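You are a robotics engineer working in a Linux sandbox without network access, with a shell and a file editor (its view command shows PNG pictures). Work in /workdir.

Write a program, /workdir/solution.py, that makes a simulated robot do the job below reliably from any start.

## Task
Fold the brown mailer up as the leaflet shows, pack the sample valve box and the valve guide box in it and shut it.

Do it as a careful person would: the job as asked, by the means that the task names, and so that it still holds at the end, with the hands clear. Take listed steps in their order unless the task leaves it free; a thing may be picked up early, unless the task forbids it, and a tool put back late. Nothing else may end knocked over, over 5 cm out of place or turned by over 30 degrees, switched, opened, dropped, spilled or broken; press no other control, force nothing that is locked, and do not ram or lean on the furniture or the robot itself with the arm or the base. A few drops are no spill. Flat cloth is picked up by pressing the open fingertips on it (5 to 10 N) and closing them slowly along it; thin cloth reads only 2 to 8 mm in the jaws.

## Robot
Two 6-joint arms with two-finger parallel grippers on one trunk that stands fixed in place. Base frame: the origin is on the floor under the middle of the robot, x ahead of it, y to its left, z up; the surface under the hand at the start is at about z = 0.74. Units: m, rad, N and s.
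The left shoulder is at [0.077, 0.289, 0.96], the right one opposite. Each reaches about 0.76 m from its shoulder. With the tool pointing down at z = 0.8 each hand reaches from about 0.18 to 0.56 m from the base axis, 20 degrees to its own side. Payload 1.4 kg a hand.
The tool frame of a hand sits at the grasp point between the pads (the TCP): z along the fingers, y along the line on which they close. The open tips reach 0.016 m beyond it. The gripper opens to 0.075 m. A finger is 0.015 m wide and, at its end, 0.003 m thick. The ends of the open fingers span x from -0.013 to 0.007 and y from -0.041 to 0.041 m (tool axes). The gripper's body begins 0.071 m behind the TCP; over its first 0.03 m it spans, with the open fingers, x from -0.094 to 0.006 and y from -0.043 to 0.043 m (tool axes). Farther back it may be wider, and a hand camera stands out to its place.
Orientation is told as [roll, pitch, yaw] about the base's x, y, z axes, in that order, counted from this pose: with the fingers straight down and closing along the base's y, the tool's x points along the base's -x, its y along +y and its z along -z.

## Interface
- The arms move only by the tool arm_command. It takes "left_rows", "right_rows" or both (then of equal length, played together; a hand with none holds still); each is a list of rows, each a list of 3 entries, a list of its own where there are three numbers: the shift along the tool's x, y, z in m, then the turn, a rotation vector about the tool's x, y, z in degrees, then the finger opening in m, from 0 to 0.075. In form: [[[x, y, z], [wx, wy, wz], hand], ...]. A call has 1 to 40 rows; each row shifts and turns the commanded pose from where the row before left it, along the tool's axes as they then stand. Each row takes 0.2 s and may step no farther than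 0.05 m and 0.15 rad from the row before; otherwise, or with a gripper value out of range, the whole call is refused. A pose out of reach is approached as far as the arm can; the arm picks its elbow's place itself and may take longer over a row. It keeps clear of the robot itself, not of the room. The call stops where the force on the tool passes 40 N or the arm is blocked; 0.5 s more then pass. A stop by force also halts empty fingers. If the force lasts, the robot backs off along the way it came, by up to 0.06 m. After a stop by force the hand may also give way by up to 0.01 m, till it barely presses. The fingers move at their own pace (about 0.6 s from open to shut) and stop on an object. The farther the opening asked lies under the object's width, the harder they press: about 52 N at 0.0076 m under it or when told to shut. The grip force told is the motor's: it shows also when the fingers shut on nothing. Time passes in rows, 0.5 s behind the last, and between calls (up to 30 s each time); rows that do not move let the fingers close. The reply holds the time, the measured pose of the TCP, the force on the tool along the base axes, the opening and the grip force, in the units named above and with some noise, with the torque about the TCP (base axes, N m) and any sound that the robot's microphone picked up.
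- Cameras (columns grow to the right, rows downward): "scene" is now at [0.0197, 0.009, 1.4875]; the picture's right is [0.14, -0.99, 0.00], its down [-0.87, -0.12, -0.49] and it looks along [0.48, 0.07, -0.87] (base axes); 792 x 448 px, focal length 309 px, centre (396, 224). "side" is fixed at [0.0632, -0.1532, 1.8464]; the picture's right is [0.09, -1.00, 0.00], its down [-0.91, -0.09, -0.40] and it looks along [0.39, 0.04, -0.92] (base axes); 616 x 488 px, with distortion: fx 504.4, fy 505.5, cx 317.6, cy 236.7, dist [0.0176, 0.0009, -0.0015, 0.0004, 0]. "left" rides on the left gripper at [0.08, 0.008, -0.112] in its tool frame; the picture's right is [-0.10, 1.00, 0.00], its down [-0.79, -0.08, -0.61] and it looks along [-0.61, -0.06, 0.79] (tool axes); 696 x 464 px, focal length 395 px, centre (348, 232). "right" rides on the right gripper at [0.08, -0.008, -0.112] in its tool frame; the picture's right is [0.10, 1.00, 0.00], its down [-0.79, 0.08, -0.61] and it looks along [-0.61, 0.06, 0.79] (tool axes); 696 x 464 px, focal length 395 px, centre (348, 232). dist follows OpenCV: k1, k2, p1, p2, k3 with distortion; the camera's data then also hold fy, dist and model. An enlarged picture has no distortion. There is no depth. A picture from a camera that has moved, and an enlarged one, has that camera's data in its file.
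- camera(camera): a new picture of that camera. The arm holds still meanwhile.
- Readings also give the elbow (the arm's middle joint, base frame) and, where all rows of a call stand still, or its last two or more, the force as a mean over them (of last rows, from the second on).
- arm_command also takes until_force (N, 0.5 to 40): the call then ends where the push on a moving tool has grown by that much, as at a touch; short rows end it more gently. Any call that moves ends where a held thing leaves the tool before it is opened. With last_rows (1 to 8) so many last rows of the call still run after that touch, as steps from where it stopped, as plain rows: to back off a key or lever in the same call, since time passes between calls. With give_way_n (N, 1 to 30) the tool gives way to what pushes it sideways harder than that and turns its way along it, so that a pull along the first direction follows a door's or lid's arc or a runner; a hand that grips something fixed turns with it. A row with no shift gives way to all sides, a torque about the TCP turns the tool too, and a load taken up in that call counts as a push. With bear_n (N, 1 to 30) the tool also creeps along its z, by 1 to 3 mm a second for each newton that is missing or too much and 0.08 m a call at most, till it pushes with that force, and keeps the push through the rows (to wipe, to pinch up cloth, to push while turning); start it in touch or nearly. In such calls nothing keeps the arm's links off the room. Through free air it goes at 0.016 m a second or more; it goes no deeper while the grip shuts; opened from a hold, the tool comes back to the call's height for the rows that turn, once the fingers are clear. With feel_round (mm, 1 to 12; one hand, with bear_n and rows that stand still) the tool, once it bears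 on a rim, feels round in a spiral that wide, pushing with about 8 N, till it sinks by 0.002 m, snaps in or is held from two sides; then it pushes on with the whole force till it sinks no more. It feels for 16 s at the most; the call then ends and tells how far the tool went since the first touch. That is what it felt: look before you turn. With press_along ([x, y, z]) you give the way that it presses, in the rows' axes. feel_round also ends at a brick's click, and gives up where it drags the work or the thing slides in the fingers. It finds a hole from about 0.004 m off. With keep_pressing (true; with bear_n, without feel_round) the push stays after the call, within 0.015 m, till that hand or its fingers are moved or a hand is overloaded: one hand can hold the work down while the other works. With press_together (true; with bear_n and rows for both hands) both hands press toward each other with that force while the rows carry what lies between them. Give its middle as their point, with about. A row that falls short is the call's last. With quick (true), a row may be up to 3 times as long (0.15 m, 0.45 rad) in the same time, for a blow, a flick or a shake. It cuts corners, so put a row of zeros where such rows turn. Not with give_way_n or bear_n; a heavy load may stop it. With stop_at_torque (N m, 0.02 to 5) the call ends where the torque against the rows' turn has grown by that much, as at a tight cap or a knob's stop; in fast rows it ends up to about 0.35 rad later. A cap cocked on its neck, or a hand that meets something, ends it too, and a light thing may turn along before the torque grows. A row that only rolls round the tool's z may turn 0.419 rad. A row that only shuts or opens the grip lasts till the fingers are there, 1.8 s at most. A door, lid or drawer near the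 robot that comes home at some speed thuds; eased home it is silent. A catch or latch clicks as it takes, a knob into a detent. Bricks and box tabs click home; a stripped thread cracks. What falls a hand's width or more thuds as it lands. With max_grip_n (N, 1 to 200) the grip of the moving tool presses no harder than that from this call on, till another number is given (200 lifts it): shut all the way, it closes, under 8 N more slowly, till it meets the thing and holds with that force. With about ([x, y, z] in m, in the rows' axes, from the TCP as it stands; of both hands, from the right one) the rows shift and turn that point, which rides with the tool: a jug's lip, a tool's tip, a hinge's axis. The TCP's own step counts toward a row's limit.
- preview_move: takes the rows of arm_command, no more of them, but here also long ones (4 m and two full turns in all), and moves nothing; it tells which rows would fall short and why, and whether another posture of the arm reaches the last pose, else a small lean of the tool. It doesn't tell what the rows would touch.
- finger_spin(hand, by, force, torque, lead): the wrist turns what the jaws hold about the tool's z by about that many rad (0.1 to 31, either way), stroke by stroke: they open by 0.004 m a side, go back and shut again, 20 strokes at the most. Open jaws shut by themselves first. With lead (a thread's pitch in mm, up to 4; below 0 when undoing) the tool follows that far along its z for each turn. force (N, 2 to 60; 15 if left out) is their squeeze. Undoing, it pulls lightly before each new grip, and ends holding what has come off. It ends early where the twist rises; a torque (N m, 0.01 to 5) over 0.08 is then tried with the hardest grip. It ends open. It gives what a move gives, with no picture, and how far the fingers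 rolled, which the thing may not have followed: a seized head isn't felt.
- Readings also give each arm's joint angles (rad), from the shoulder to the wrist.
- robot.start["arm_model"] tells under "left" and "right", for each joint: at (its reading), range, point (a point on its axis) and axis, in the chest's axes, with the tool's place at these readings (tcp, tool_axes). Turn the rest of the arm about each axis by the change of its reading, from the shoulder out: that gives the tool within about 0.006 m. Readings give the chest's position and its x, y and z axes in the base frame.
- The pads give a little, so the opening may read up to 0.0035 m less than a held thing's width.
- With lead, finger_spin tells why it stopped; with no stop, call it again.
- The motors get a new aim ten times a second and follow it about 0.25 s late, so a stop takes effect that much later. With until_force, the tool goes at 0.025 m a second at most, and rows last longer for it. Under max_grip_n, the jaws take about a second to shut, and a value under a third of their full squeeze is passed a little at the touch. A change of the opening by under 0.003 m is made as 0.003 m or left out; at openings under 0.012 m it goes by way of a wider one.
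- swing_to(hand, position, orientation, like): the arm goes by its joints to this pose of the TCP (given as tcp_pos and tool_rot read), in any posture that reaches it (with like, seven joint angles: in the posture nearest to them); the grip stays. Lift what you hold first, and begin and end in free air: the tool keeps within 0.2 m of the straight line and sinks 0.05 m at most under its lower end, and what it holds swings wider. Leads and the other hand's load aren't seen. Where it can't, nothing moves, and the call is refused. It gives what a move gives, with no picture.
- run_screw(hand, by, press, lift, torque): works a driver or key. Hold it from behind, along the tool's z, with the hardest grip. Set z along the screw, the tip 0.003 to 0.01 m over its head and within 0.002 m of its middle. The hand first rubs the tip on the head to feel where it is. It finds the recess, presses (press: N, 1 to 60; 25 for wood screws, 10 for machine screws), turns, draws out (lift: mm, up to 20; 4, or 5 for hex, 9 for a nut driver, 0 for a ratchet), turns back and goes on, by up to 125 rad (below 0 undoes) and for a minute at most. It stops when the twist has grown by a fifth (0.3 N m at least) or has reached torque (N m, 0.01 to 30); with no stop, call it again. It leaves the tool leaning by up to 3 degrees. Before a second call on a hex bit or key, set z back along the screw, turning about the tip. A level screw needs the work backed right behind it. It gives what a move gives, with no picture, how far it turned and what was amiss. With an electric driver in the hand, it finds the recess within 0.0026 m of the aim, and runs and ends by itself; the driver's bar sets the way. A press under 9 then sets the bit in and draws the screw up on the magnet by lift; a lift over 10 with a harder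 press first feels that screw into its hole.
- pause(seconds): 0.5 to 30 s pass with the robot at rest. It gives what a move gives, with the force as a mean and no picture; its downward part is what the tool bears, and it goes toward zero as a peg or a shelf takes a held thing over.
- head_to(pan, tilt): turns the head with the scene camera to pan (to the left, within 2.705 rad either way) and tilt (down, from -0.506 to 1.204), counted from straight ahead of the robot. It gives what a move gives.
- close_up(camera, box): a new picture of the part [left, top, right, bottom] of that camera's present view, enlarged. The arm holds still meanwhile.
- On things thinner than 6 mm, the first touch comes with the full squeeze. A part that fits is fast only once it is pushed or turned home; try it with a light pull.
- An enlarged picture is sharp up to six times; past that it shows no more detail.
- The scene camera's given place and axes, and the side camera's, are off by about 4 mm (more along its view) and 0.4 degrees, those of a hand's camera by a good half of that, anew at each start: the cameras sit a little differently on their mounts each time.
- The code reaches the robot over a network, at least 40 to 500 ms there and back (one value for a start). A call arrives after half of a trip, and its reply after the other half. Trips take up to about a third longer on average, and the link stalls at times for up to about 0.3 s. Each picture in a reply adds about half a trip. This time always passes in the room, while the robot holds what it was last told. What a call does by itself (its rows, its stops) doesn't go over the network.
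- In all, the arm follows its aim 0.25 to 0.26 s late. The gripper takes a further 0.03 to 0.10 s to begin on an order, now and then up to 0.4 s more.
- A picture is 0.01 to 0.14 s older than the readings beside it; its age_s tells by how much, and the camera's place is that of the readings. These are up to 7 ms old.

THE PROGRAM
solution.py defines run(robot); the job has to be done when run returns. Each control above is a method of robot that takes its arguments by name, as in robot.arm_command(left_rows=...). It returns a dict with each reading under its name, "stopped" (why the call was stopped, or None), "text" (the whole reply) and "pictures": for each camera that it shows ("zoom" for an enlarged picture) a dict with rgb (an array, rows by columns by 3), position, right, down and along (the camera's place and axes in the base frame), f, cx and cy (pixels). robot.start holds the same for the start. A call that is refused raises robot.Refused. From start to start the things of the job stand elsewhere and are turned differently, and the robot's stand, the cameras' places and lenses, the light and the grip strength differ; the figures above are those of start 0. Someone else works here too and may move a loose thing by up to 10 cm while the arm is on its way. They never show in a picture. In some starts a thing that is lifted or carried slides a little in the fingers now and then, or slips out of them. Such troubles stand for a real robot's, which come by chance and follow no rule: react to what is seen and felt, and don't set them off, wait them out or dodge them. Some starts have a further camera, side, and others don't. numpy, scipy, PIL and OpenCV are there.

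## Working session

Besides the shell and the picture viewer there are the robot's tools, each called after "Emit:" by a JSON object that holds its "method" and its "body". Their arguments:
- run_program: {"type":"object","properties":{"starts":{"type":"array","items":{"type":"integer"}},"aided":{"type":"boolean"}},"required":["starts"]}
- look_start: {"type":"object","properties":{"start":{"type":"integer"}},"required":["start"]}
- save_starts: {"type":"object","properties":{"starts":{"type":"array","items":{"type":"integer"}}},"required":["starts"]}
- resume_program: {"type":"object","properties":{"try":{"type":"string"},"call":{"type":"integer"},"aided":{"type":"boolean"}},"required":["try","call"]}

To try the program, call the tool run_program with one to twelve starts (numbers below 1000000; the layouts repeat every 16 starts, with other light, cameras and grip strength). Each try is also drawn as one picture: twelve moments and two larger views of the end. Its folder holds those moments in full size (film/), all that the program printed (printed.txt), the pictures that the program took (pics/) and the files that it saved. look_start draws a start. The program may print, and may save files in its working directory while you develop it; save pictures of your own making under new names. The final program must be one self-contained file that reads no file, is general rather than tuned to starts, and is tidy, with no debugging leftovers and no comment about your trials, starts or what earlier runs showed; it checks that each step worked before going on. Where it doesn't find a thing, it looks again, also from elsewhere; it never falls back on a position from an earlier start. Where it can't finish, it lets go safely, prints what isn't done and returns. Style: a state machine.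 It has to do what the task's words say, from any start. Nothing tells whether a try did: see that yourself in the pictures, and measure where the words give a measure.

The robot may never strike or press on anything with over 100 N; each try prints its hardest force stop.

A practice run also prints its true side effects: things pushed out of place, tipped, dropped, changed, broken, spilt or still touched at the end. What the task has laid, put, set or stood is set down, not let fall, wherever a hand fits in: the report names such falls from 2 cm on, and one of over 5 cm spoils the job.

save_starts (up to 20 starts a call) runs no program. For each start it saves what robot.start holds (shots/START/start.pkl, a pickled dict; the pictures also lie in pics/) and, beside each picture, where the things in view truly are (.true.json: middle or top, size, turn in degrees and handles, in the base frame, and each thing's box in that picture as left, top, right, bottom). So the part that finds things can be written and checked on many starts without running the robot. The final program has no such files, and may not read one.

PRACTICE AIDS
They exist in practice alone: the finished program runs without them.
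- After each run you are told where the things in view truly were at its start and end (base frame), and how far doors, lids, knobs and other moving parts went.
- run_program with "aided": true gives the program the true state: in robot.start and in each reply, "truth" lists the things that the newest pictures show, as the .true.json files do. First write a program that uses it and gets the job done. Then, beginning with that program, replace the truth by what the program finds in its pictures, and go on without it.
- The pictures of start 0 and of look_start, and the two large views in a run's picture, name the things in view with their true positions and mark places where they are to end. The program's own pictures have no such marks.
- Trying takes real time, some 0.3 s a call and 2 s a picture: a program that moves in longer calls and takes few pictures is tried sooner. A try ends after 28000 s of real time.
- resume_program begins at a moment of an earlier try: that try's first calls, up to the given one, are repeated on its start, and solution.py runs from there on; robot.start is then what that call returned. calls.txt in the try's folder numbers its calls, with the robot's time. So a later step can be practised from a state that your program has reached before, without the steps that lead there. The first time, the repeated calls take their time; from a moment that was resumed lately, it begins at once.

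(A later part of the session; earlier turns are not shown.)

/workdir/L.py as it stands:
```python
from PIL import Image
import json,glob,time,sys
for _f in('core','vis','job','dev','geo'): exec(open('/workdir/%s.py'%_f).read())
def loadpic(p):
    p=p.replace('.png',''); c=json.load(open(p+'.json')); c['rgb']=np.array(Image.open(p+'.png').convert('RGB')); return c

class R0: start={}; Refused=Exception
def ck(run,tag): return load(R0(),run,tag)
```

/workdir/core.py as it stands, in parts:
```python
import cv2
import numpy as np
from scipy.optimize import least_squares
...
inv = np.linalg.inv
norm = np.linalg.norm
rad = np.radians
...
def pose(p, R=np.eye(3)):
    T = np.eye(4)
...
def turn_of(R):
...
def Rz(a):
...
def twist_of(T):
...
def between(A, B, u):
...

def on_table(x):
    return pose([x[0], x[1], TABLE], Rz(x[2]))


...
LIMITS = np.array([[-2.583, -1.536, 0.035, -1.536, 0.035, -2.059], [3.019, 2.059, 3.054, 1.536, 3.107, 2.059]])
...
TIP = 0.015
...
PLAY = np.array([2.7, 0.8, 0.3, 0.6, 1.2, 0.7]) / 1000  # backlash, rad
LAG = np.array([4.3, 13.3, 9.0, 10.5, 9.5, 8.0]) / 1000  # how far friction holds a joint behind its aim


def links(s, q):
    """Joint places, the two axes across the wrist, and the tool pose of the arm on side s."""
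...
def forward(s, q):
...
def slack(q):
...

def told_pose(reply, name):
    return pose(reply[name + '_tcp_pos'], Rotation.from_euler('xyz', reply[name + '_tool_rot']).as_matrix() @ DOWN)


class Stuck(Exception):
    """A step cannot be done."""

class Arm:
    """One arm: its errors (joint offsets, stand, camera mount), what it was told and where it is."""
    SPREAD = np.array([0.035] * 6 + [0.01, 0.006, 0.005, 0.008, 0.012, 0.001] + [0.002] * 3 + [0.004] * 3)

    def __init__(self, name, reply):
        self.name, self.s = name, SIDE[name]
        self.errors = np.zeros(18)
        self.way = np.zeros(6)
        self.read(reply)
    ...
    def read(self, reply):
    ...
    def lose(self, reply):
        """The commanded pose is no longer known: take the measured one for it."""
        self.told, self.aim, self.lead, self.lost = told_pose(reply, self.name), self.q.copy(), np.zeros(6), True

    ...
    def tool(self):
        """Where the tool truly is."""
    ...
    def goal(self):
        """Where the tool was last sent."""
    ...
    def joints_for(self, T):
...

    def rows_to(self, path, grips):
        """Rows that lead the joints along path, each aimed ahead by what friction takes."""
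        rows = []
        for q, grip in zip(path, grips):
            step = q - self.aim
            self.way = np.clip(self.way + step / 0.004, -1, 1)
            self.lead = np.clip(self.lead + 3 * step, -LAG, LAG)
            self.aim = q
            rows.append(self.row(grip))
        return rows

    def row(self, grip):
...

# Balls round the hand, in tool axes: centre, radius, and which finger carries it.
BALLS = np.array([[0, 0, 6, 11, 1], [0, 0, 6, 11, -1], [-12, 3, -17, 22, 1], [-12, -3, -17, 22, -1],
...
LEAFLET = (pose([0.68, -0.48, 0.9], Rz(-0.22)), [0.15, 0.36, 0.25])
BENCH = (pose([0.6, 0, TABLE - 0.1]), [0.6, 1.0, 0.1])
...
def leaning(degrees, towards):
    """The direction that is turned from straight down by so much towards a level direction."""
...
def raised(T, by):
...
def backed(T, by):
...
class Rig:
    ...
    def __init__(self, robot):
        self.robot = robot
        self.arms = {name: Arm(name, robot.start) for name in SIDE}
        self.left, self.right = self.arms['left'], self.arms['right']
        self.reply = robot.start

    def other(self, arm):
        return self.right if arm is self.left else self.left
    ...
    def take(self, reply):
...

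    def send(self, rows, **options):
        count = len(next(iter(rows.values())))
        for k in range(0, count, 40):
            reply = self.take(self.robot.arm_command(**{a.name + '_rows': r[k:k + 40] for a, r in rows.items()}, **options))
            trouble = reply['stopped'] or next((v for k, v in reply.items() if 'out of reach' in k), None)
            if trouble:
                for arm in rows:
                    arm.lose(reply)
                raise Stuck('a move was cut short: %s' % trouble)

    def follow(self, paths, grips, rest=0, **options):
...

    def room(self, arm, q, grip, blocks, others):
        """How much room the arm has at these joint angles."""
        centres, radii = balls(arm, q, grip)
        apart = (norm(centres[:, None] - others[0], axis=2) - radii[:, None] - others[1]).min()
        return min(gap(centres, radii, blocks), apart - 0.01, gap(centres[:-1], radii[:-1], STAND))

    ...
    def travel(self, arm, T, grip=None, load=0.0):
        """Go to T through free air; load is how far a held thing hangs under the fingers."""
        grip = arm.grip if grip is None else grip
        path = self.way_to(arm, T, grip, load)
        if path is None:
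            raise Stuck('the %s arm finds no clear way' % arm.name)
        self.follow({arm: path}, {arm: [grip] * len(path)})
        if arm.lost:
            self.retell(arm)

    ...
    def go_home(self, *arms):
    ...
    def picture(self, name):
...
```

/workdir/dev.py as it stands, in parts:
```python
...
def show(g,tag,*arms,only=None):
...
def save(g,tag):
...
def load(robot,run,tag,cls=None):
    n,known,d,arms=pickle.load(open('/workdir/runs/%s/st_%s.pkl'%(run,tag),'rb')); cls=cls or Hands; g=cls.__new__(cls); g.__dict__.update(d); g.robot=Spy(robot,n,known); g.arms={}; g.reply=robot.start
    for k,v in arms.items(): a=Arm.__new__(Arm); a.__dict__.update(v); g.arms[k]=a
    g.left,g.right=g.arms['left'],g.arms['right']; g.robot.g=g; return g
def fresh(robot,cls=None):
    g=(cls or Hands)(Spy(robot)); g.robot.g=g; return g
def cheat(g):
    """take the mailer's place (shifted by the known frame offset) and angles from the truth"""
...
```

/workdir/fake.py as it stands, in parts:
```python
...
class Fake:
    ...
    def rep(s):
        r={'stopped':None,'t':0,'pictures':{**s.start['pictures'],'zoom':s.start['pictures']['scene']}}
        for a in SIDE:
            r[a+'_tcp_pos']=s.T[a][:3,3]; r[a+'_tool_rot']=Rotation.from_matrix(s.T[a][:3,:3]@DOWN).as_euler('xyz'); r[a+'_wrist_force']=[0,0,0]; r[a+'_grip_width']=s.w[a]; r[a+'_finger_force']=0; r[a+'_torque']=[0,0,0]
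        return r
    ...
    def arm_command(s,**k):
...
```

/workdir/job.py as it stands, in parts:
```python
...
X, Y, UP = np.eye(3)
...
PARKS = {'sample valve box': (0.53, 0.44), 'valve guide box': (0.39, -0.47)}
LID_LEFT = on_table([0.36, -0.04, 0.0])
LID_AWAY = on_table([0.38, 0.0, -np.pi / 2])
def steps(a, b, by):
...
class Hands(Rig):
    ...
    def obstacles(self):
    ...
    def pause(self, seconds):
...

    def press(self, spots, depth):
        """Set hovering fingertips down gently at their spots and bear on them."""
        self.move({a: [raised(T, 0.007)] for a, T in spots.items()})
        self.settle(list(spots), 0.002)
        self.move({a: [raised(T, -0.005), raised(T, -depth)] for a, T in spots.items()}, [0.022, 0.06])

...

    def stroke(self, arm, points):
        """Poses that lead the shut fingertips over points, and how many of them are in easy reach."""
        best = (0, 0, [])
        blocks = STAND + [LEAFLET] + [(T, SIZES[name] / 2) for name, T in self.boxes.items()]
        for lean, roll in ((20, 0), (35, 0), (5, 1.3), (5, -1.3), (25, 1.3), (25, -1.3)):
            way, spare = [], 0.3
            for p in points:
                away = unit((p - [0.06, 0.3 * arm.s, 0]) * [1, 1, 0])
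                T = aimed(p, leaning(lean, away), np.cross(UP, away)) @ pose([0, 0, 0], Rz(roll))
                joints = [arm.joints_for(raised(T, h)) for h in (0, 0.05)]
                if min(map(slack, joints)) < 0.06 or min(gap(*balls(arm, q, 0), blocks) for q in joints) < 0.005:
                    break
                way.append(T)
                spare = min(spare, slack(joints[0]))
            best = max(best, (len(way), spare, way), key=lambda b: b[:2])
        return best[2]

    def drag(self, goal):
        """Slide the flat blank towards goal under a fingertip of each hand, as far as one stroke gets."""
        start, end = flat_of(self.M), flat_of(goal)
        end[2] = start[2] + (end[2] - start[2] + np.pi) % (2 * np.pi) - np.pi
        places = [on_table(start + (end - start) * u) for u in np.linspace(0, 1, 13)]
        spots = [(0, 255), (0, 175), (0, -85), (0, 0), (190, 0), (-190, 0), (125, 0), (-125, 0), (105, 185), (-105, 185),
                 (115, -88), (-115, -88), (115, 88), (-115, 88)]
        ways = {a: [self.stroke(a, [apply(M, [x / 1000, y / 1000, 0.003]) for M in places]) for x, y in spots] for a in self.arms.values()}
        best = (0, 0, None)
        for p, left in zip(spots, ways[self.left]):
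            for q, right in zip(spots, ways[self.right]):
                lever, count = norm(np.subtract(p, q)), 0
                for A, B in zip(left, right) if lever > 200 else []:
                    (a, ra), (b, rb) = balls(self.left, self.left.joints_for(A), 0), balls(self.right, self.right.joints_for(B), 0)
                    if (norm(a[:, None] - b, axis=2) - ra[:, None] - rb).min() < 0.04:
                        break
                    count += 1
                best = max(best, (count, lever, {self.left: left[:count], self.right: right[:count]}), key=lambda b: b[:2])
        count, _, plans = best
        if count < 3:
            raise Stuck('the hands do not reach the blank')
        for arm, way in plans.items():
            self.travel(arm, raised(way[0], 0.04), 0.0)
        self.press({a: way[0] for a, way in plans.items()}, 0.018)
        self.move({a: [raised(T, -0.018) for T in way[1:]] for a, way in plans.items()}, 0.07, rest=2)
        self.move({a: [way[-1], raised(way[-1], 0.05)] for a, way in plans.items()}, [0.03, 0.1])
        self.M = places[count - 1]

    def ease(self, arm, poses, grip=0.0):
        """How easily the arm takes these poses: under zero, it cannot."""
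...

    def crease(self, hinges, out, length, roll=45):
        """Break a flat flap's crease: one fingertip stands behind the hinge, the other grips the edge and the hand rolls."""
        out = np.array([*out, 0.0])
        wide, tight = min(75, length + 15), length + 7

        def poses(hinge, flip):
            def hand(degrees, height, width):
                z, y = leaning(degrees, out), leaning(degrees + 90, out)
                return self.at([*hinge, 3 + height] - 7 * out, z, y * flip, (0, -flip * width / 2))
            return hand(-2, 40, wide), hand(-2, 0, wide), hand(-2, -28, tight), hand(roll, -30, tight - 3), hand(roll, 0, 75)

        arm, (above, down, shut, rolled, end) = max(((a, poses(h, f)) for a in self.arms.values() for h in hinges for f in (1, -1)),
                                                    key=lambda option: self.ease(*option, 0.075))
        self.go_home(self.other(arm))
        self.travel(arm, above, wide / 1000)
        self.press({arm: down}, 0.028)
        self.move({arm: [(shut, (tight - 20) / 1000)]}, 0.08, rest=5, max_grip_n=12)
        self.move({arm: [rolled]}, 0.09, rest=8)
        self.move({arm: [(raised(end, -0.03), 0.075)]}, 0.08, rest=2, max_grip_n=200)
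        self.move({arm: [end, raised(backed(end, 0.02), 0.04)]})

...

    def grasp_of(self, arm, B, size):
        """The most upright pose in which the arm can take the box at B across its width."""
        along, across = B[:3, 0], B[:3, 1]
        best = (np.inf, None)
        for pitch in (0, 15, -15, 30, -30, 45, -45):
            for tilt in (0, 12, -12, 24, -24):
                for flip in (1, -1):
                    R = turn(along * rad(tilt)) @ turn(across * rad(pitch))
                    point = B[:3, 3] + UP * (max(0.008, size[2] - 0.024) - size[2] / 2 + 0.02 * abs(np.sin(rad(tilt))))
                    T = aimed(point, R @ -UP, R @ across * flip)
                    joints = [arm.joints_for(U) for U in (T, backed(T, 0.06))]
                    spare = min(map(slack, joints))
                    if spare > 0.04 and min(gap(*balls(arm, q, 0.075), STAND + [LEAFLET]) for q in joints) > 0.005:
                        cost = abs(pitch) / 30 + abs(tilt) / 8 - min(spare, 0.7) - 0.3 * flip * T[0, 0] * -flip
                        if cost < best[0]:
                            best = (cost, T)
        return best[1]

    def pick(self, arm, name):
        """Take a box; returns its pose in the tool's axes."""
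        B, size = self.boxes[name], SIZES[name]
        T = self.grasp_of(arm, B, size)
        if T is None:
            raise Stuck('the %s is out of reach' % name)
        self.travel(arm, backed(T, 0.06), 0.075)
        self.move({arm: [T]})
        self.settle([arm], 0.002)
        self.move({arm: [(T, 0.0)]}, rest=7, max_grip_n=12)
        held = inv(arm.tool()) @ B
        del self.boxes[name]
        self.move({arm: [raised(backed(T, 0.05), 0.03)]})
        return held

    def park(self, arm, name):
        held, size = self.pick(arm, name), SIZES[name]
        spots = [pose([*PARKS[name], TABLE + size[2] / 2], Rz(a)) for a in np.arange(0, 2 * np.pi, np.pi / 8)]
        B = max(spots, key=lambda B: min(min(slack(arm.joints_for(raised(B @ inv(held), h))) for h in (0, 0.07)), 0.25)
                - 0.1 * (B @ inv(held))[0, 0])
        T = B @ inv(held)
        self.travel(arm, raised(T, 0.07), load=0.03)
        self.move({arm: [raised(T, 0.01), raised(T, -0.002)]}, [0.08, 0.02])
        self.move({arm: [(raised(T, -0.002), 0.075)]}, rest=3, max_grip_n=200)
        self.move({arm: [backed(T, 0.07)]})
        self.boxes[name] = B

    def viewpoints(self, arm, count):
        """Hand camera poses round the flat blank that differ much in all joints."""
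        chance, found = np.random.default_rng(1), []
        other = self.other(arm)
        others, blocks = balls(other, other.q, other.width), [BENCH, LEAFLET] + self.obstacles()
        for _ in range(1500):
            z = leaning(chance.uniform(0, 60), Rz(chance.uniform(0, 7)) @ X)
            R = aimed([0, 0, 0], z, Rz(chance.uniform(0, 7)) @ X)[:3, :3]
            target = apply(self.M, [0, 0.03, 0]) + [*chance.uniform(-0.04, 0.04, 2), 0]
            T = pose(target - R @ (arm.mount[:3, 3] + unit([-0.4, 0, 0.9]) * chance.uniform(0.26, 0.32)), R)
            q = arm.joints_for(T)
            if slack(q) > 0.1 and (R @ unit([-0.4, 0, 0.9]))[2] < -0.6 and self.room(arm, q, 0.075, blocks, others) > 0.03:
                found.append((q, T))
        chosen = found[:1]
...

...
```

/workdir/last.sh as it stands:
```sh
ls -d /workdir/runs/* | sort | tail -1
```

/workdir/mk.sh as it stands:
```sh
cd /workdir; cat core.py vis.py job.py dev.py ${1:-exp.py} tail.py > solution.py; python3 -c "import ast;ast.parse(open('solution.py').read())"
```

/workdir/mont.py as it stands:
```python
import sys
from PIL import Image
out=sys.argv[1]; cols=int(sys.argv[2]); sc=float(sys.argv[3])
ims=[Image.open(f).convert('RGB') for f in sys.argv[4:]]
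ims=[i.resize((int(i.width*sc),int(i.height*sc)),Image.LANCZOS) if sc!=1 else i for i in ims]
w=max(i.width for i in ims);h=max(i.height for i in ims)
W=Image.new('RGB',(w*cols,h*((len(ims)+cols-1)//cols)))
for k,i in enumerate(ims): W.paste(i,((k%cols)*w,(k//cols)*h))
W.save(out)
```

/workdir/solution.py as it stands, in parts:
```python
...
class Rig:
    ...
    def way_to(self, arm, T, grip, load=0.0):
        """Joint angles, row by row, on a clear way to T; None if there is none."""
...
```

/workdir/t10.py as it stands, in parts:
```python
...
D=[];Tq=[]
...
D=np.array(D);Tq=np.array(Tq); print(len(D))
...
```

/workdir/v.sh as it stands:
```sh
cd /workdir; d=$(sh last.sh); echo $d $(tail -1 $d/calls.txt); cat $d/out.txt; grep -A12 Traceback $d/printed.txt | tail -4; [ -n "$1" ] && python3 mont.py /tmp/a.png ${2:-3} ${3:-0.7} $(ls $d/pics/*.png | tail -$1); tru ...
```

```bash
cd /workdir && sed -i "s/r\[a+'_finger_force'\]=0/r[a+'_finger_force']=0; r[a+'_torque']=[0,0,0]/" fake.py && cat >> t10.py <<'E'
for i in range(0,len(D),2): print((D[i]*1000).round().astype(int),Tq[i].round(2),(Tq[i]/D[i]).round(0))
E
python3 t10.py
```

```text
39
0 60.4 -0.12 res 0.297 range 3.37
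1 47.2 -1.47 res 0.728 range 5.57
2 57.4 -0.69 res 0.382 range 3.2
3 9.8 -0.09 res 0.315 range 2.98
4 11.1 -0.03 res 0.176 range 1.51
5 7.2 0.01 res 0.081 range 0.53
[  0 -51 -14  40  -4   4] [-0.29 -4.51 -2.47  0.14 -0.07 -0.01] [-1498.    88.   175.     4.    20.    -2.]
[  0 -85 -18  79  -4   3] [-0.6  -5.47 -2.09  0.95  0.04 -0.11] [-1674.    65.   115.    12.    -8.   -40.]
[ 14 -78 -11 140 -29  11] [ 0.8  -5.04 -1.23  1.54 -0.56 -0.  ] [ 57.  65. 111.  11.  19.  -0.]
[-13 -66 -47  66  12 -16] [-1.28 -6.15 -3.48  0.04  0.37 -0.18] [96. 93. 73.  1. 31. 11.]
[ 10 -55 -25  88   4  12] [-0.18 -4.64 -2.23  0.47 -0.09 -0.01] [-19.  84.  90.   5. -22.  -0.]
[  1 -56 -16  33 -11   2] [-0.26 -2.82 -0.75  0.18 -0.27  0.08] [-241.   50.   48.    6.   26.   50.]
[ -7 -86 -15  39 -36   8] [-0.71 -5.69 -1.41  0.3  -0.58  0.22] [105.  66.  92.   8.  16.  28.]
[  4 -82 -11  40 -75  31] [ 0.34 -5.2  -1.28  0.39 -1.02  0.32] [ 96.  64. 114.  10.  14.  10.]
[-26 -53 -29 -47 -13 -20] [-2.01 -5.14 -3.   -1.09  0.23 -0.15] [ 78.  97. 103.  23. -18.   8.]
[  7 -28 -39 -72 -31   0] [ 0.42 -3.42 -3.15 -1.43 -0.38 -0.08] [   56.   123.    80.    20.    12. -4442.]
[  1 -58 -11  17  -3   7] [ 0.76 -3.42 -1.08 -0.06 -0.33  0.1 ] [510.  58.  99.  -4. 119.  15.]
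[  2 -90 -12   6  -1   6] [ 0.18 -5.87 -0.87  0.29 -0.14  0.02] [100.  65.  71.  49. 117.   4.]
[ 13 -84  -5 -47 -21  17] [ 0.83 -5.04 -1.23 -0.11 -0.46  0.2 ] [ 62.  60. 253.   2.  22.  12.]
[  -9  -29  -32 -127   33  -15] [-0.77 -2.43 -2.39 -1.21  0.36 -0.06] [85. 84. 75. 10. 11.  4.]
[ -7 -62 -11 -84 -13  -7] [-0.29 -3.94 -1.66 -0.59  0.06 -0.06] [ 39.  63. 145.   7.  -4.   8.]
[  4 -47  -4 -10   2  -7] [ 0.39 -1.95 -0.28  0.1   0.17 -0.11] [110.  42.  76.  -9. 112.  15.]
[ 10 -65 -18 -49  22  -4] [ 0.74 -4.21 -1.09 -0.28  0.33 -0.08] [73. 65. 60.  6. 15. 18.]
[-12 -24 -35 -90  35  -5] [-0.82 -3.05 -2.51 -1.18  0.42  0.05] [ 69. 128.  71.  13.  12. -12.]
[ 26 -53 -11 -89  12  11] [ 1.35 -3.99 -1.62 -0.7   0.    0.09] [ 53.  76. 152.   8.   0.   8.]
[ 10 -20 -26 -69  33  -6] [ 0.6  -2.95 -2.16 -1.01  0.04  0.13] [ 60. 146.  83.  15.   1. -22.]
```

```bash
cd /workdir && python3 - <<'E'
import json,glob
for s in range(16):
    o={}
    for f in glob.glob('shots/%d/pics/*.true.json'%s):
        t=json.load(open(f)); t=t if isinstance(t,list) else t['things']
        for x in t: o[x['name']]=x
    l=o.get('leaflet'); m=o.get('brown mailer'); b=o.get('sample valve box'); g=o.get('valve guide box')
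    f=lambda x: x and (x['centre'][:2],x['yaw'])
    print(s,l and (l['centre'],l['yaw'],l.get('size')),f(m),f(b),f(g))
E
```

```text
0 None ([0.468, -0.064], -82.0) ([0.404, 0.295], 165.0) ([0.571, -0.332], -49.0)
1 None ([0.476, 0.066], -39.0) ([0.257, 0.328], 30.0) ([0.419, -0.259], 136.0)
2 None ([0.381, 0.063], -63.0) ([0.395, 0.394], 124.0) ([0.493, -0.234], 101.0)
3 ([0.682, -0.322, 0.873], -100.0, [0.42, 0.193, 0.265]) ([0.282, 0.046], -86.0) ([0.536, 0.305], 127.0) ([0.46, -0.167], -13.0)
4 None ([0.426, -0.085], -56.0) ([0.669, 0.147], 160.0) ([0.477, -0.324], -16.0)
5 None ([0.41, -0.05], -72.0) ([0.256, 0.089], 73.0) ([0.455, -0.38], 31.0)
6 None ([0.441, 0.103], -87.0) ([0.578, 0.282], -176.0) ([0.533, -0.206], 33.0)
7 None ([0.39, 0.144], -69.0) ([0.395, 0.434], -119.0) ([0.361, -0.266], 99.0)
8 None ([0.345, 0.128], 149.0) ([0.356, 0.435], -161.0) ([0.296, -0.176], -48.0)
9 None ([0.433, 0.045], -58.0) ([0.431, 0.348], 109.0) ([0.335, -0.307], 174.0)
10 None ([0.293, -0.166], -81.0) ([0.432, 0.115], 147.0) ([0.346, -0.527], 93.0)
11 None ([0.387, 0.043], -86.0) ([0.586, 0.235], 29.0) ([0.466, -0.313], 67.0)
12 None ([0.342, 0.071], -81.0) ([0.601, 0.302], 163.0) ([0.408, -0.299], -175.0)
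13 None ([0.356, -0.043], -91.0) ([0.353, 0.221], -167.0) ([0.416, -0.375], 103.0)
14 None ([0.502, -0.074], 41.0) ([0.352, 0.293], -154.0) ([0.436, -0.313], -121.0)
15 None ([0.402, -0.087], -9.0) ([0.408, 0.255], -16.0) ([0.482, -0.282], -44.0)
```

```bash
cd /workdir && python3 - <<'E'
s=open('core.py').read()
s=s.replace("import cv2\nimport numpy","from collections import namedtuple\n\nimport cv2\nimport numpy")
s=s.replace("""  # how far friction holds a joint behind its aim
""","""  # how far friction holds a joint behind its aim
STIFF = np.array([75, 75, 75, 10, 10, 10])              # N m for each rad between a joint and its aim
""")
s=s.replace('''def told_pose(''','''def yielding(s, q, wrench):
    """How far beyond q the motors must aim for the tool to push with this force and torque."""
    p, R, T = links(s, q)
    axes = np.array([[0, 0, -s], R[:, 1], R[:, 1], R[:, 1], s * R[:, 0], -s * T[:3, 2]])
    return np.sum(axes * (np.cross(T[:3, 3] - np.array(p + p[-1:]), wrench[:3]) + wrench[3:]), axis=1) / STIFF


def told_pose(''')
s=s.replace('''class Arm:''','''# A place on a hand's way: tool pose, opening, the force it exerts, and the spot (x, y) of the fingertip that does.
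Go = namedtuple('Go', 'pose grip force spot', defaults=(None, (0, 0, 0), (0, 0)))


class Arm:''')
s=s.replace('''        self.told, self.aim, self.lead, self.lost = told_pose(reply, self.name), self.q.copy(), np.zeros(6), True''',
'''        self.told, self.aim, self.lost = told_pose(reply, self.name), self.q.copy(), True
        self.lead, self.wrench = np.zeros(6), np.zeros(6)''')
a=s.index('    def rows_to('); b=s.index('# Balls round')
s=s[:a]+'''    def order(self, q, grip, wrench):
        """The pose to command for joint angles q, aimed ahead by what friction and the push take."""
        step = q - self.aim
        self.way = np.clip(self.way + step / 0.004, -1, 1)
        self.lead = np.clip(self.lead + 3 * step, -LAG, LAG) if abs(step).max() > 1e-6 else self.lead
        self.aim, self.wrench = q, wrench
        q = q + self.lead + PLAY * self.way + yielding(self.s, q, wrench)
        return forward(self.s, np.clip(q, LIMITS[0] + 0.012, LIMITS[1] - 0.012)), grip

    def rows(self, T, grip, parts):
        """Rows that lead the commanded pose to T."""
        rows = []
        for left in range(parts, 0, -1):
            U = between(self.told, T, 1 / left)
            step = twist_of(inv(self.told) @ U)
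            self.told, self.grip = U, self.grip + (grip - self.grip) / left
            rows.append([step[:3].tolist(), np.degrees(step[3:]).tolist(), float(np.clip(self.grip, 0, 0.075))])
        return rows


'''+s[b:]
a=s.index('    def send('); b=s.index('    def room(')
s=s[:a]+'''    def follow(self, paths, rest=0, **options):
        """paths: for each arm equally many (joint angles, opening, wrench), one for each row."""
        rows = {a: [] for a in paths}
        for marks in zip(*(p + p[-1:] * rest for p in paths.values())):
            orders = {a: a.order(*mark) for a, mark in zip(paths, marks)}
            parts = 1 + int(max(stride(a.told, T, 0.045, 0.14) for a, (T, _) in orders.items()))
            for a, (T, grip) in orders.items():
                rows[a] += a.rows(T, grip, parts)
        for k in range(0, len(next(iter(rows.values()))), 40):
            reply = self.take(self.robot.arm_command(**{a.name + '_rows': r[k:k + 40] for a, r in rows.items()}, **options))
            trouble = reply['stopped'] or next((v for k, v in reply.items() if 'out of reach' in k), None)
            if trouble:
                for arm in rows:
                    arm.lose(reply)
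                raise Stuck('a move was cut short: %s' % trouble)

    def move(self, plans, speed=0.1, rest=0, **options):
        """plans: for each arm a list of poses or Go; the lists are played together, leg by leg, each at its speed."""
        at = {a: (a.goal(), a.grip, a.wrench) for a in plans}
        paths = {a: [] for a in plans}
        for k in range(max(len(p) for p in plans.values())):
            to = {}
            for a, p in plans.items():
                go = p[min(k, len(p) - 1)]
                go = go if isinstance(go, Go) else Go(go)
                torque = np.cross(go.pose[:3, :3] @ [*go.spot, TIP], go.force)
                to[a] = (go.pose, at[a][1] if go.grip is None else go.grip, np.r_[go.force, torque])
            v = speed[min(k, len(speed) - 1)] if isinstance(speed, list) else speed
            count = 1 + int(max(max(stride(at[a][0], to[a][0], 0.2 * v, min(0.11, 1.2 * v)), norm(to[a][2] - at[a][2]) / 6) for a in plans))
            for a in plans:
                for u in np.arange(1, count + 1) / count:
                    q = a.joints_for(between(at[a][0], to[a][0], u))
                    if slack(q) < 0.015:
                        raise Stuck('the %s arm does not reach' % a.name)
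                    paths[a].append((q, *(was + (now - was) * u for was, now in zip(at[a][1:], to[a][1:]))))
            at = to
        self.follow(paths, rest, **options)

    def settle(self, arms, within=0.0012, tries=3):
        """Nudge free arms until they are where they were sent."""
        for _ in range(tries):
            astray = [a for a in arms if stride(a.tool(), a.goal(), within, 12 * within) > 1]
            if not astray:
                break
            for a in astray:
                miss = a.aim + PLAY * a.way - a.q
                big = abs(miss) > 0.0015
                same = np.sign(miss) == np.sign(a.lead)
                more = np.clip(a.lead + miss, -2.5 * LAG, 2.5 * LAG)
                a.lead = np.where(big, np.where(same, more, 0.9 * LAG * np.sign(miss)), a.lead)
                a.way = np.where(big, np.clip(a.way + miss / 0.004, -1, 1), a.way)
            self.follow({a: [(a.aim, a.grip, a.wrench)] for a in astray})

'''+s[b:]
s=s.replace('''def on_table(x):''','''def stride(A, B, length, angle):
    """How many steps of this length or angle lie between two poses."""
    step = twist_of(inv(A) @ B)
    return max(norm(step[:3]) / length, norm(step[3:]) / angle)


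def on_table(x):''')
s=s.replace("self.follow({arm: path}, {arm: [grip] * len(path)})","self.follow({arm: [(q, grip, np.zeros(6)) for q in path]})")
s=s.replace("[BENCH, LEAFLET] + self.obstacles()","[BENCH, self.leaflet] + self.obstacles()")
s=s.replace("        self.reply = robot.start\n","        self.reply = robot.start\n        self.leaflet = LEAFLET\n")
open('core.py','w').write(s)

s=open('job.py').read()
s=s.replace("[LEAFLET]","[self.leaflet]").replace("[BENCH, LEAFLET]","[BENCH, self.leaflet]")
a=s.index('    def press('); b=s.index('    def stroke(')
s=s[:a]+'''    def press(self, spots, force, spot=(0, 0)):
        """Set hovering fingertips down gently at their poses and bear on them."""
        self.move({a: [raised(T, 0.007)] for a, T in spots.items()})
        self.settle(list(spots), 0.002)
        self.move({a: [raised(T, -0.002), Go(T, None, -force * UP, spot)] for a, T in spots.items()}, 0.022)

    def pin(self, arm, point, z, y, opening=0.07, force=14):
        """Hold the card down with both fingertips."""
        T = max((self.at(point, z, np.multiply(y, flip)) for flip in (1, -1)),
                key=lambda T: self.ease(arm, [T, raised(T, 0.04)], opening))
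        self.travel(arm, raised(T, 0.04), opening)
        self.press({arm: T}, force)

    def unpin(self, arm):
        self.move({arm: [arm.goal(), raised(arm.goal(), 0.04)]})

'''+s[b:]
s=s.replace('''for a, way in plans.items()}, 0.018)
        self.move({a: [raised(T, -0.018) for T in way[1:]]''','''for a, way in plans.items()}, 7)
        self.move({a: [Go(T, None, -7 * UP) for T in way[1:]]''')
a=s.index('    def crease('); b=s.index('    def grasp_of(')
s=s[:a]+'''    def crease(self, hinges, out, length, roll=38, weight=18, squeeze=8):
        """Break a flat flap's crease: one fingertip stands behind the hinge, the other grips the edge and the hand rolls."""
        out = np.array([*out, 0.0])
        wide, tight = min(75, length + 14), length + 6

        def poses(hinge, flip):
            def hand(degrees, height, width):
                z, y = leaning(degrees, out), leaning(degrees + 90, out)
                return self.at([*hinge, 3 + height] - 6 * out, z, y * flip, (0, -flip * width / 2))
            return hand(-4, 40, wide), hand(-4, 0, wide), hand(-4, 0, tight), hand(roll, 0, tight - 2), hand(roll, 0, 75)

        arm, (above, down, shut, rolled, end), flip = max(
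            ((a, poses(h, f), f) for a in self.arms.values() for h in hinges for f in (1, -1)), key=lambda option: self.ease(*option[:2], 0.075))
        push = -weight * UP, (0, -flip * tight / 2000)
        self.go_home(self.other(arm))
        self.travel(arm, above, wide / 1000)
        self.press({arm: down}, weight, push[1])
        self.move({arm: [Go(shut, (tight - 6) / 1000, *push)]}, rest=4, max_grip_n=squeeze)
        self.move({arm: [Go(rolled, None, *push)]}, 0.09, rest=4)
        self.move({arm: [Go(end, 0.075, *push)]}, rest=2, max_grip_n=200)
        self.move({arm: [end, raised(backed(end, 0.02), 0.04)]})

    def fold_over(self, arm, hinge, out, width, arc, lean=52):
        """Push a flap round its level hinge with the shut fingers; arc lists (degrees, mm from the hinge)."""
        out = np.array([*out, 0.0])

        def hand(degrees, radius, flip):
            along, normal = (np.cos(a) * out + np.sin(a) * UP for a in rad([degrees, degrees + 90]))
            point = [*hinge, 1.5] + radius * along
            point[2] = max(point[2], 2)
            force = normal * CREASE * width / radius * np.clip(degrees / 15, 0, 1)
            return Go(self.at(point, leaning(lean, -out), -out * flip), 0.0, self.M[:3, :3] @ force)

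        arc = [(a, np.interp(a, *zip(*arc))) for a in np.unique(np.r_[steps(arc[0][0], arc[-1][0], 10), [a for a, r in arc]])]
        way = max(([hand(a, r, flip) for a, r in arc] for flip in (1, -1)), key=lambda w: self.ease(arm, [go.pose for go in w]))
        before = pose(self.M[:3, :3] @ out * 0.035) @ way[0].pose
        self.travel(arm, raised(before, 0.04), 0.0)
        self.press({arm: before}, 1)
        self.move({arm: [Go(way[0].pose, None, -UP)]}, 0.05)
        return way

'''+s[b:]
s=s.replace("[(T, 0.0)]","[Go(T, 0.0)]").replace("[(raised(T, -0.002), 0.075)]","[Go(raised(T, -0.002), 0.075)]")
s=s.replace("LID_LEFT = ","CREASE = 1.1  # N m that it takes to fold a metre of crease\nLID_LEFT = ")
open('job.py','w').write(s)
s=open('dev.py').read()
s=s.replace("g.left,g.right=g.arms['left'],g.arms['right']; g.robot.g=g; return g","""g.left,g.right=g.arms['left'],g.arms['right']; g.robot.g=g
    for a in g.arms.values(): a.__dict__.setdefault('wrench',np.zeros(6))
    g.__dict__.setdefault('leaflet',(pose([0.698,-0.425,0.873],Rz(rad(-94))),[0.21,0.097,0.133])); return g""")
open('dev.py','w').write(s)
E
cat > exp.py <<'E'
def run(robot):
    g=load(robot,'025_start13','A'); L,R=g.left,g.right
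    def look(tag):
        g.picture('scene'); cheat(g); show(g,tag)
    g.crease([(35,-56.5),(-35,-56.5)],(0,-1),63); g.go_home(); look('Fcrease')
    g.crease([(0,229.1),(30,229.1),(-30,229.1)],(0,1),56); g.go_home(); look('Tcrease'); save(g,'C')
    g.pin(R,(188,0,3),leaning(40,Y),X,0.03); show(g,'pin',R)
    way=g.fold_over(L,(45,56.5),(0,1),180,[(0,208),(80,205),(100,55),(165,50)])
    for k in range(0,len(way),4):
        g.move({L:way[k:k+4]},0.1); show(g,'B%d'%k,L,R)
    g.pause(12); show(g,'held',L,R)
    g.move({L:[backed(way[-1].pose,0.13)]}); show(g,'back',L,R); g.go_home(L); g.unpin(R); g.go_home(R); look('Bdone'); save(g,'B')
    g.pin(L,(188,0,3),leaning(40,-Y),X,0.03); show(g,'pin',L)
    way=g.fold_over(R,(45,-56.5),(0,-1),180,[(0,48),(165,46)])
    for k in range(0,len(way),5):
        g.move({R:way[k:k+5]},0.1); show(g,'F%d'%k,L,R)
    g.pause(12); show(g,'held',L,R)
    g.move({R:[backed(way[-1].pose,0.13)]}); show(g,'back',L,R); g.go_home(R); g.unpin(L); g.go_home(L); look('Fdone'); save(g,'F')
E
sh mk.sh; python3 fake.py 13; cat > t10.py <<'E'
exec(open('L.py').read())
q=np.array([.3,.5,1.4,.6,1.2,.7]); W=np.array([1,2,3,.4,.5,.6])
for s in(1,-1):
    T=forward(s,q); J=np.zeros((6,6))
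    for j in range(6):
        U=forward(s,q+1e-6*np.eye(6)[j]); J[:,j]=np.r_[U[:3,3]-T[:3,3],turn_of(U[:3,:3]@T[:3,:3].T)]/1e-6
    print(J.T@W, yielding(s,q,W)*STIFF)
E
python3 t10.py
```

```text
[-1.739 -0.844 -0.549  0.213  0.677  0.55 ] [-1.739 -0.844 -0.549  0.213  0.677  0.55 ]
[ 1.276 -1.064 -1.043 -0.254 -1.145  0.133] [ 1.276 -1.064 -1.043 -0.254 -1.145  0.133]Traceback (most recent call last):
  File "/workdir/fake.py", line 44, in <module>
    G['_run'](f); print('dry run ok')
    ~~~~~~~~~^^^
  File "<string>", line 875, in run
  File "<string>", line 681, in crease
  File "<string>", line 341, in move
x.Stuck: the right arm does not reach
```

```bash
cd /workdir && python3 - <<'E'
s=open('job.py').read()
s=s.replace("return hand(-4, 40, wide), hand(-4, 0, wide), hand(-4, 0, tight), hand(roll, 0, tight - 2), hand(roll, 0, 75)",
"""return (hand(-4, 40, wide), hand(-4, 0, wide), hand(-4, 0, tight), hand(roll, 0, tight - 2), hand(roll, 0, 75),
                    backed(hand(roll, 30, 75), 0.02))""")
s=s.replace("rolled, end), flip","rolled, end, away), flip").replace("[end, raised(backed(end, 0.02), 0.04)]","[end, away]")
open('job.py','w').write(s)
E
sh mk.sh; python3 fake.py 13
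```

```text
Traceback (most recent call last):
  File "/workdir/fake.py", line 44, in <module>
    G['_run'](f); print('dry run ok')
    ~~~~~~~~~^^^
  File "<string>", line 876, in run
  File "<string>", line 677, in crease
  File "<string>", line 418, in travel
x.Stuck: the left arm finds no clear way
```

```bash
cd /workdir && cat > t10.py <<'E'
exec(open('L.py').read())
g=ck('025_start13','A')
oe=g.ease
def e(a,p,gr=0):
    v=oe(a,p,gr); print(a.name,[round(float(slack(a.joints_for(T))),2) for T in p],round(v,2)); return v
g.ease=e
def tr(a,T,w):
    print('->',a.name,T[:3,3],a.joints_for(T),g.way_to(a,T,w) is not None); raise Stuck()
g.travel=tr; g.go_home=lambda *a:0
for args in(([(35,-56.5),(-35,-56.5)],(0,-1),63),([(0,229.1),(30,229.1),(-30,229.1)],(0,1),56)):
    try: g.crease(*args)
    except Stuck: pass
E
python3 t10.py; sed -n 875,876p solution.py
```

```text
left [-0.16, -0.16, -0.16, -0.24, -0.23, -0.25] -1.0
left [-1.0, -1.0, -1.0, 1.0, 1.0, 0.99] -1.0
left [-0.05, -0.04, -0.05, -0.11, -0.11, -0.13] -1.0
left [-1.0, 0.25, 0.29, 1.04, 1.04, 1.03] -1.0
right [-0.41, -0.41, -0.41, -0.04, -0.05, -0.03] -1.0
right [0.75, 0.86, 0.86, -0.09, -0.07, -0.29] -1.0
right [-0.27, -0.27, -0.26, 0.08, 0.08, 0.09] -1.0
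right [0.89, 1.02, 1.02, 0.13, 0.14, -0.03] -1.0
-> left [ 0.396 -0.125  0.795] [ 1.01   1.218  0.62   1.279  1.615 -2.221] False
left [0.87, 1.0, 1.0, 0.57, 0.58, 0.42] 0.4
left [-0.95, -0.94, -0.93, -0.42, -0.44, -0.41] -1.0
left [0.8, 0.92, 0.92, 0.5, 0.5, 0.35] 0.33
left [-0.96, -0.96, -0.94, -0.47, -0.49, -0.45] -1.0
left [0.93, 1.05, 1.06, 0.63, 0.64, 0.47] 0.36
left [-0.93, -0.93, -0.92, -0.37, -0.39, -0.35] -1.0
right [-1.0, -1.0, -1.0, 0.88, 0.86, 0.97] -1.0
right [-1.0, -1.0, -1.0, 0.14, 0.14, 0.13] -1.0
right [-1.0, -1.0, -1.0, 0.71, 0.64, 0.73] -1.0
right [-1.0, -1.0, -1.0, 0.09, 0.1, 0.08] -1.0
right [-1.0, -1.0, -1.0, 0.93, 0.92, 0.93] -1.0
right [-1.0, -1.0, -1.0, 0.19, 0.19, 0.18] -1.0
-> left [0.399 0.225 0.796] [0.198 0.593 1.811 0.666 1.51  0.11 ] True
        g.picture('scene'); cheat(g); show(g,tag)
    g.crease([(35,-56.5),(-35,-56.5)],(0,-1),63); g.go_home(); look('Fcrease')
```

```bash
cd /workdir && sed -i 's/LID_LEFT = on_table(\[0.36, -0.04, 0.0\])/LID_LEFT = on_table([0.35, 0.02, 0.0])/' job.py && python3 - <<'E'
s=open('exp.py').read()
s=s.replace("    g.crease([(35","    g.drag(LID_LEFT); g.go_home(); look('drag'); save(g,'A')\n    g.crease([(35")
open('exp.py','w').write(s)
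E
sh mk.sh; python3 fake.py 13
```

```text
dry run ok
```

Emit:
{"method": "resume_program", "body": {"try": "025_start13", "call": 144, "aided": true}}

```text
start 13: the program ran to its end; ended at 550 s after 77 calls; force stops 0; side effects: none; picture: runs/028_start13/film.png
truly, at the start (base frame, m): brown mailer middle [0.356, -0.043, 0.741], turned -91.0 degrees; sample valve box middle [0.353, 0.221, 0.757], turned -167.0 degrees; brown mailer inside top [0.36, -0.043, 0.743], turned -91.0 degrees; valve guide box middle [0.416, -0.375, 0.75], turned 103.0 degrees; brown mailer left front ear middle [0.27, 0.073, 0.741], turned to -0.0 degrees (shut 90.0, open 0.0); brown mailer left outer wall middle [0.357, 0.082, 0.741], turned to -0.0 degrees (shut 90.0, open 0.0); brown mailer left wall top middle [0.357, 0.117, 0.741], turned to 0.0 degrees (shut 90.0, open 0.0); brown mailer left inner wall middle [0.358, 0.151, 0.741], turned to 0.0 degrees (shut 90.0, open 0.0); brown mailer right front ear middle [0.268, -0.157, 0.741], turned to -0.0 degrees (shut 90.0, open 0.0); brown mailer right outer wall middle [0.354, -0.168, 0.741], turned to -0.0 degrees (shut 90.0, open 0.0); brown mailer right wall top middle [0.354, -0.203, 0.741], turned to 0.0 degrees (shut 90.0, open 0.0); brown mailer front wall middle [0.268, -0.042, 0.741], turned to 0.0 degrees (shut 90.0, open 0.0); brown mailer right inner wall middle [0.354, -0.237, 0.741], turned to 0.0 degrees (shut 90.0, open 0.0); brown mailer left back ear middle [0.444, 0.071, 0.741], turned to 0.0 degrees (shut 90.0, open 0.0); brown mailer right back ear middle [0.441, -0.159, 0.741], turned to 0.0 degrees (shut 90.0, open 0.0); brown mailer back wall middle [0.444, -0.044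, 0.741], turned to -0.0 degrees (shut 90.0, open 0.0)
truly, at the end (base frame, m): brown mailer middle [0.419, 0.149, 0.742], turned 19.0 degrees; sample valve box middle [0.529, 0.435, 0.757], turned 158.0 degrees; brown mailer inside top [0.417, 0.152, 0.743], turned 19.0 degrees; valve guide box middle [0.386, -0.476, 0.75], turned 179.0 degrees; brown mailer tuck flap middle [0.382, 0.254, 0.934], turned to 10.6 degrees (shut 90.0, open 0.0); brown mailer lid middle [0.388, 0.236, 0.854], turned to 1.7 degrees (shut 90.0, open 0.0); brown mailer left lid wing middle [0.289, 0.201, 0.854], turned to 0.0 degrees (shut 90.0, open 0.0); brown mailer right lid wing middle [0.487, 0.272, 0.854], turned to -1.2 degrees (shut 90.0, open 0.0); brown mailer back wall middle [0.397, 0.212, 0.772], turned to 71.4 degrees (shut 90.0, open 0.0); brown mailer left back ear middle [0.287, 0.177, 0.769], turned to -9.2 degrees (shut 90.0, open 0.0); brown mailer right back ear middle [0.504, 0.253, 0.769], turned to -9.2 degrees (shut 90.0, open 0.0)
truly, parts that move: brown mailer left front ear turns from 90 (shut) to 0 (open) degrees: -0 at the start, -0 to -0 on the way, 0 at the end; brown mailer left outer wall turns from 90 (shut) to 0 (open) degrees: -0 at the start, -0 to -0 on the way, 0 at the end; brown mailer left wall top turns from 90 (shut) to 0 (open) degrees: 0 at the start, 0 to 0 on the way, -0 at the end; brown mailer left inner wall turns from 90 (shut) to 0 (open) degrees: 0 at the start, 0 to 0 on the way, -0 at the end; brown mailer right front ear turns from 90 (shut) to 0 (open) degrees: -0 at the start, -0 to 0.1 on the way, 0.1 at the end; brown mailer right outer wall turns from 90 (shut) to 0 (open) degrees: -0 at the start, -3.8 to -0 on the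 way, 0 at the end; brown mailer right wall top turns from 90 (shut) to 0 (open) degrees: 0 at the start, -0.2 to 3.6 on the way, -0.1 at the end; brown mailer front wall turns from 90 (shut) to 0 (open) degrees: 0 at the start, 0 to 53.6 on the way, 19.4 at the end
```

```bash
cd /workdir && sh v.sh
```

```text
/workdir/runs/028_start13 221 550.3 s camera
156 drag M(360 -5 1)-3/0
== saved A call 156 t 382.8
168 Fcrease F=10 M(360 -6 1)-3/0
180 Tcrease F=10 T=8 M(359 -6 1)-3/0
== saved C call 180 t 435.6
186 pin r e[-2  0 -1] F[ 0  0 15] w30 F=10 T=8 M(360 -6 1)-3/0
191 B0 l e[0 5 0] F[2 3 0] w0 r e[-1 -1 -1] F[ 0  0 16] w30 B=15 F=10 L=15 T=18 M(360 -9 1)-2/0
192 B4 l e[ 1 -1  0] F[ 1  2 -1] w0 r e[-1 -1 -1] F[ 0  0 16] w30 B=56 F=10 L=14 T=15 M(360 -9 1)-2/0
193 B8 l e[-2 -2  2] F[-2  3  1] w0 r e[-1 -1 -1] F[ 0  0 15] w30 B=97 F=10 L=6 T=11 M(360 -9 1)-2/0
194 B12 l e[-2 -5  5] F[-1  2  3] w0 r e[-1 -1 -1] F[ 1  1 16] w30 B=127 F=10 L=3 T=11 M(360 -9 0)-2/0
195 B16 l e[-2  0 22] F[-5  8 12] w0 r e[-1 -1 -1] F[ 1  0 15] w30 B=140 F=10 L=3 T=11 lBE=-6 rBE=-6 M(360 -12 0)-1/0
196 held l e[-2 -3 18] F[-2  4  9] w0 r e[-1 -1 -1] F[ 0  0 16] w30 B=146 F=10 L=3 T=11 lBE=-23 rBE=-23 M(360 -13 0)-1/0
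197 back l e[-3  0  0] F[0 0 0] w0 r e[-1 -1 -1] F[ 0 -2 16] w30 B=86 F=10 L=2 T=11 lBE=-9 rBE=-9 M(360 -13 1)-1/0
201 Bdone B=86 F=10 L=2 T=11 lBE=-9 rBE=-9 M(360 -13 1)-1/0
== saved B call 201 t 494.6
205 pin l e[-1  1 -2] F[ 2 -2 15] w30 B=86 F=10 L=2 T=11 lBE=-9 rBE=-9 M(360 -12 1)-1/0
212 F0 l e[-3  2 -2] F[ 3 -1 16] w30 r e[ 0 -1  4] F[ 0 -3 -3] w0 B=86 F=30 L=2 T=11 lBE=-9 rBE=-9 rI=4 rO=-4 rT=4 M(360 -2 17)-3/4
213 F5 l e[-4  4 -2] F[ 1  0 15] w30 r e[-9  1 -5] F[ 1 -4 -2] w0 B=85 F=54 L=2 T=11 lBE=-9 rBE=-9 rI=2 M(360 22 9)-10/3
214 F10 l e[ 0  9 -2] F[ 0  1 14] w30 r e[-18  -5  -8] F[-7 -6  5] w0 B=84 F=45 L=2 T=11 lBE=-9 rBE=-9 M(374 62 1)-20/0
215 F15 l e[ 2 12 -2] F[ 3  1 15] w30 r e[-24 -16 -10] F[-6 -9  9] w0 B=83 F=19 L=2 T=11 lBE=-9 rBE=-9 M(383 79 1)-24/0
216 held l e[ 2 12 -2] F[ 2  1 15] w30 r e[-24 -15 -10] F[ -6 -10   9] w0 B=83 F=19 L=2 T=11 lBE=-9 rBE=-9 M(383 79 1)-24/0
217 back l e[ 2 12 -2] F[ 2  1 16] w30 r e[-2  1 -2] F[ 0  0 -1] w0 B=83 F=19 L=2 T=11 lBE=-9 rBE=-9 M(383 79 1)-24/0
221 Fdone B=71 F=19 L=2 T=11 lBE=-9 rBE=-9 M(419 149 1)19/0
== saved F call 221 t 550.1
```

```bash
cd /workdir && python3 lv.py - 160 165; python3 lv.py - 172 177;  python3 lv.py - 209 212
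```

```text
160 l[-36 -85   6] e[-1  3 -2] F[-3  2  1] w75 M(360 -5 1)-3/0
161 l[-35 -87   5] e[ 0  1 -2] F[ 3 -4 -1] w75 M(360 -5 1)-3/0
162 l[-39 -88  -1] e[-3  0 -1] F[-1  2 16] w74 M(360 -5 1)-3/0
163 l[-38 -89  -1] e[-3 -4 -1] F[ 1 -1 16] w65 M(360 -6 1)-3/0
164 l[-42 -77  20] e[-7  0 -3] F[ 1 -2 15] w62 F=10 M(360 -6 1)-3/0
165 l[-41 -81  24] e[-6 -1 -2] F[ 0 -2 14] w74 F=10 M(360 -6 1)-3/0
172 l[ 33 258   8] e[3 0 1] F[-1  0  0] w70 F=10 M(360 -6 1)-3/0
173 l[ 28 259   6] e[-2  1 -1] F[ 2  0 -1] w70 F=10 M(360 -6 1)-3/0
174 l[ 28 261  -1] e[-2  2 -1] F[ 1 -3 17] w70 F=10 M(359 -6 1)-3/0
175 l[ 28 260  -1] e[-2  6 -1] F[ 2  1 17] w60 F=10 M(360 -4 1)-3/0
176 l[ 29 248  18] e[-1  2 -3] F[ 0  1 17] w56 F=10 T=8 M(359 -6 1)-3/0
177 l[ 29 256  25] e[-1  3 -1] F[ 3 -1 17] w74 F=10 T=8 M(359 -6 1)-3/0
209 l[186   1   1] e[-2  1 -2] F[ 2 -2 14] w30 r[  45 -139    8] e[ 0  0 -1] F[ 0  0 -1] w0 B=86 F=10 L=2 T=11 lBE=-9 rBE=-9 M(360 -12 1)-1/0
210 l[186   1   1] e[-2  1 -2] F[ 3 -1 14] w30 r[  43 -139    1] e[-2  0 -1] F[-2  0  1] w0 B=86 F=10 L=2 T=11 lBE=-9 rBE=-9 M(360 -12 1)-1/0
211 l[186   1   1] e[-2  1 -2] F[ 2 -3 14] w30 r[  49 -111    2] e[ 4 -6  0] F[ 2 -4  3] w0 B=86 F=10 L=2 T=11 lBE=-9 rBE=-9 M(360 -12 1)-1/0
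212 l[185   2   1] e[-3  2 -2] F[ 3 -1 16] w30 r[ 45 -95  35] e[ 0 -1  4] F[ 0 -3 -3] w0 B=86 F=30 L=2 T=11 lBE=-9 rBE=-9 rI=4 rO=-4 rT=4 M(360 -2 17)-3/4
```

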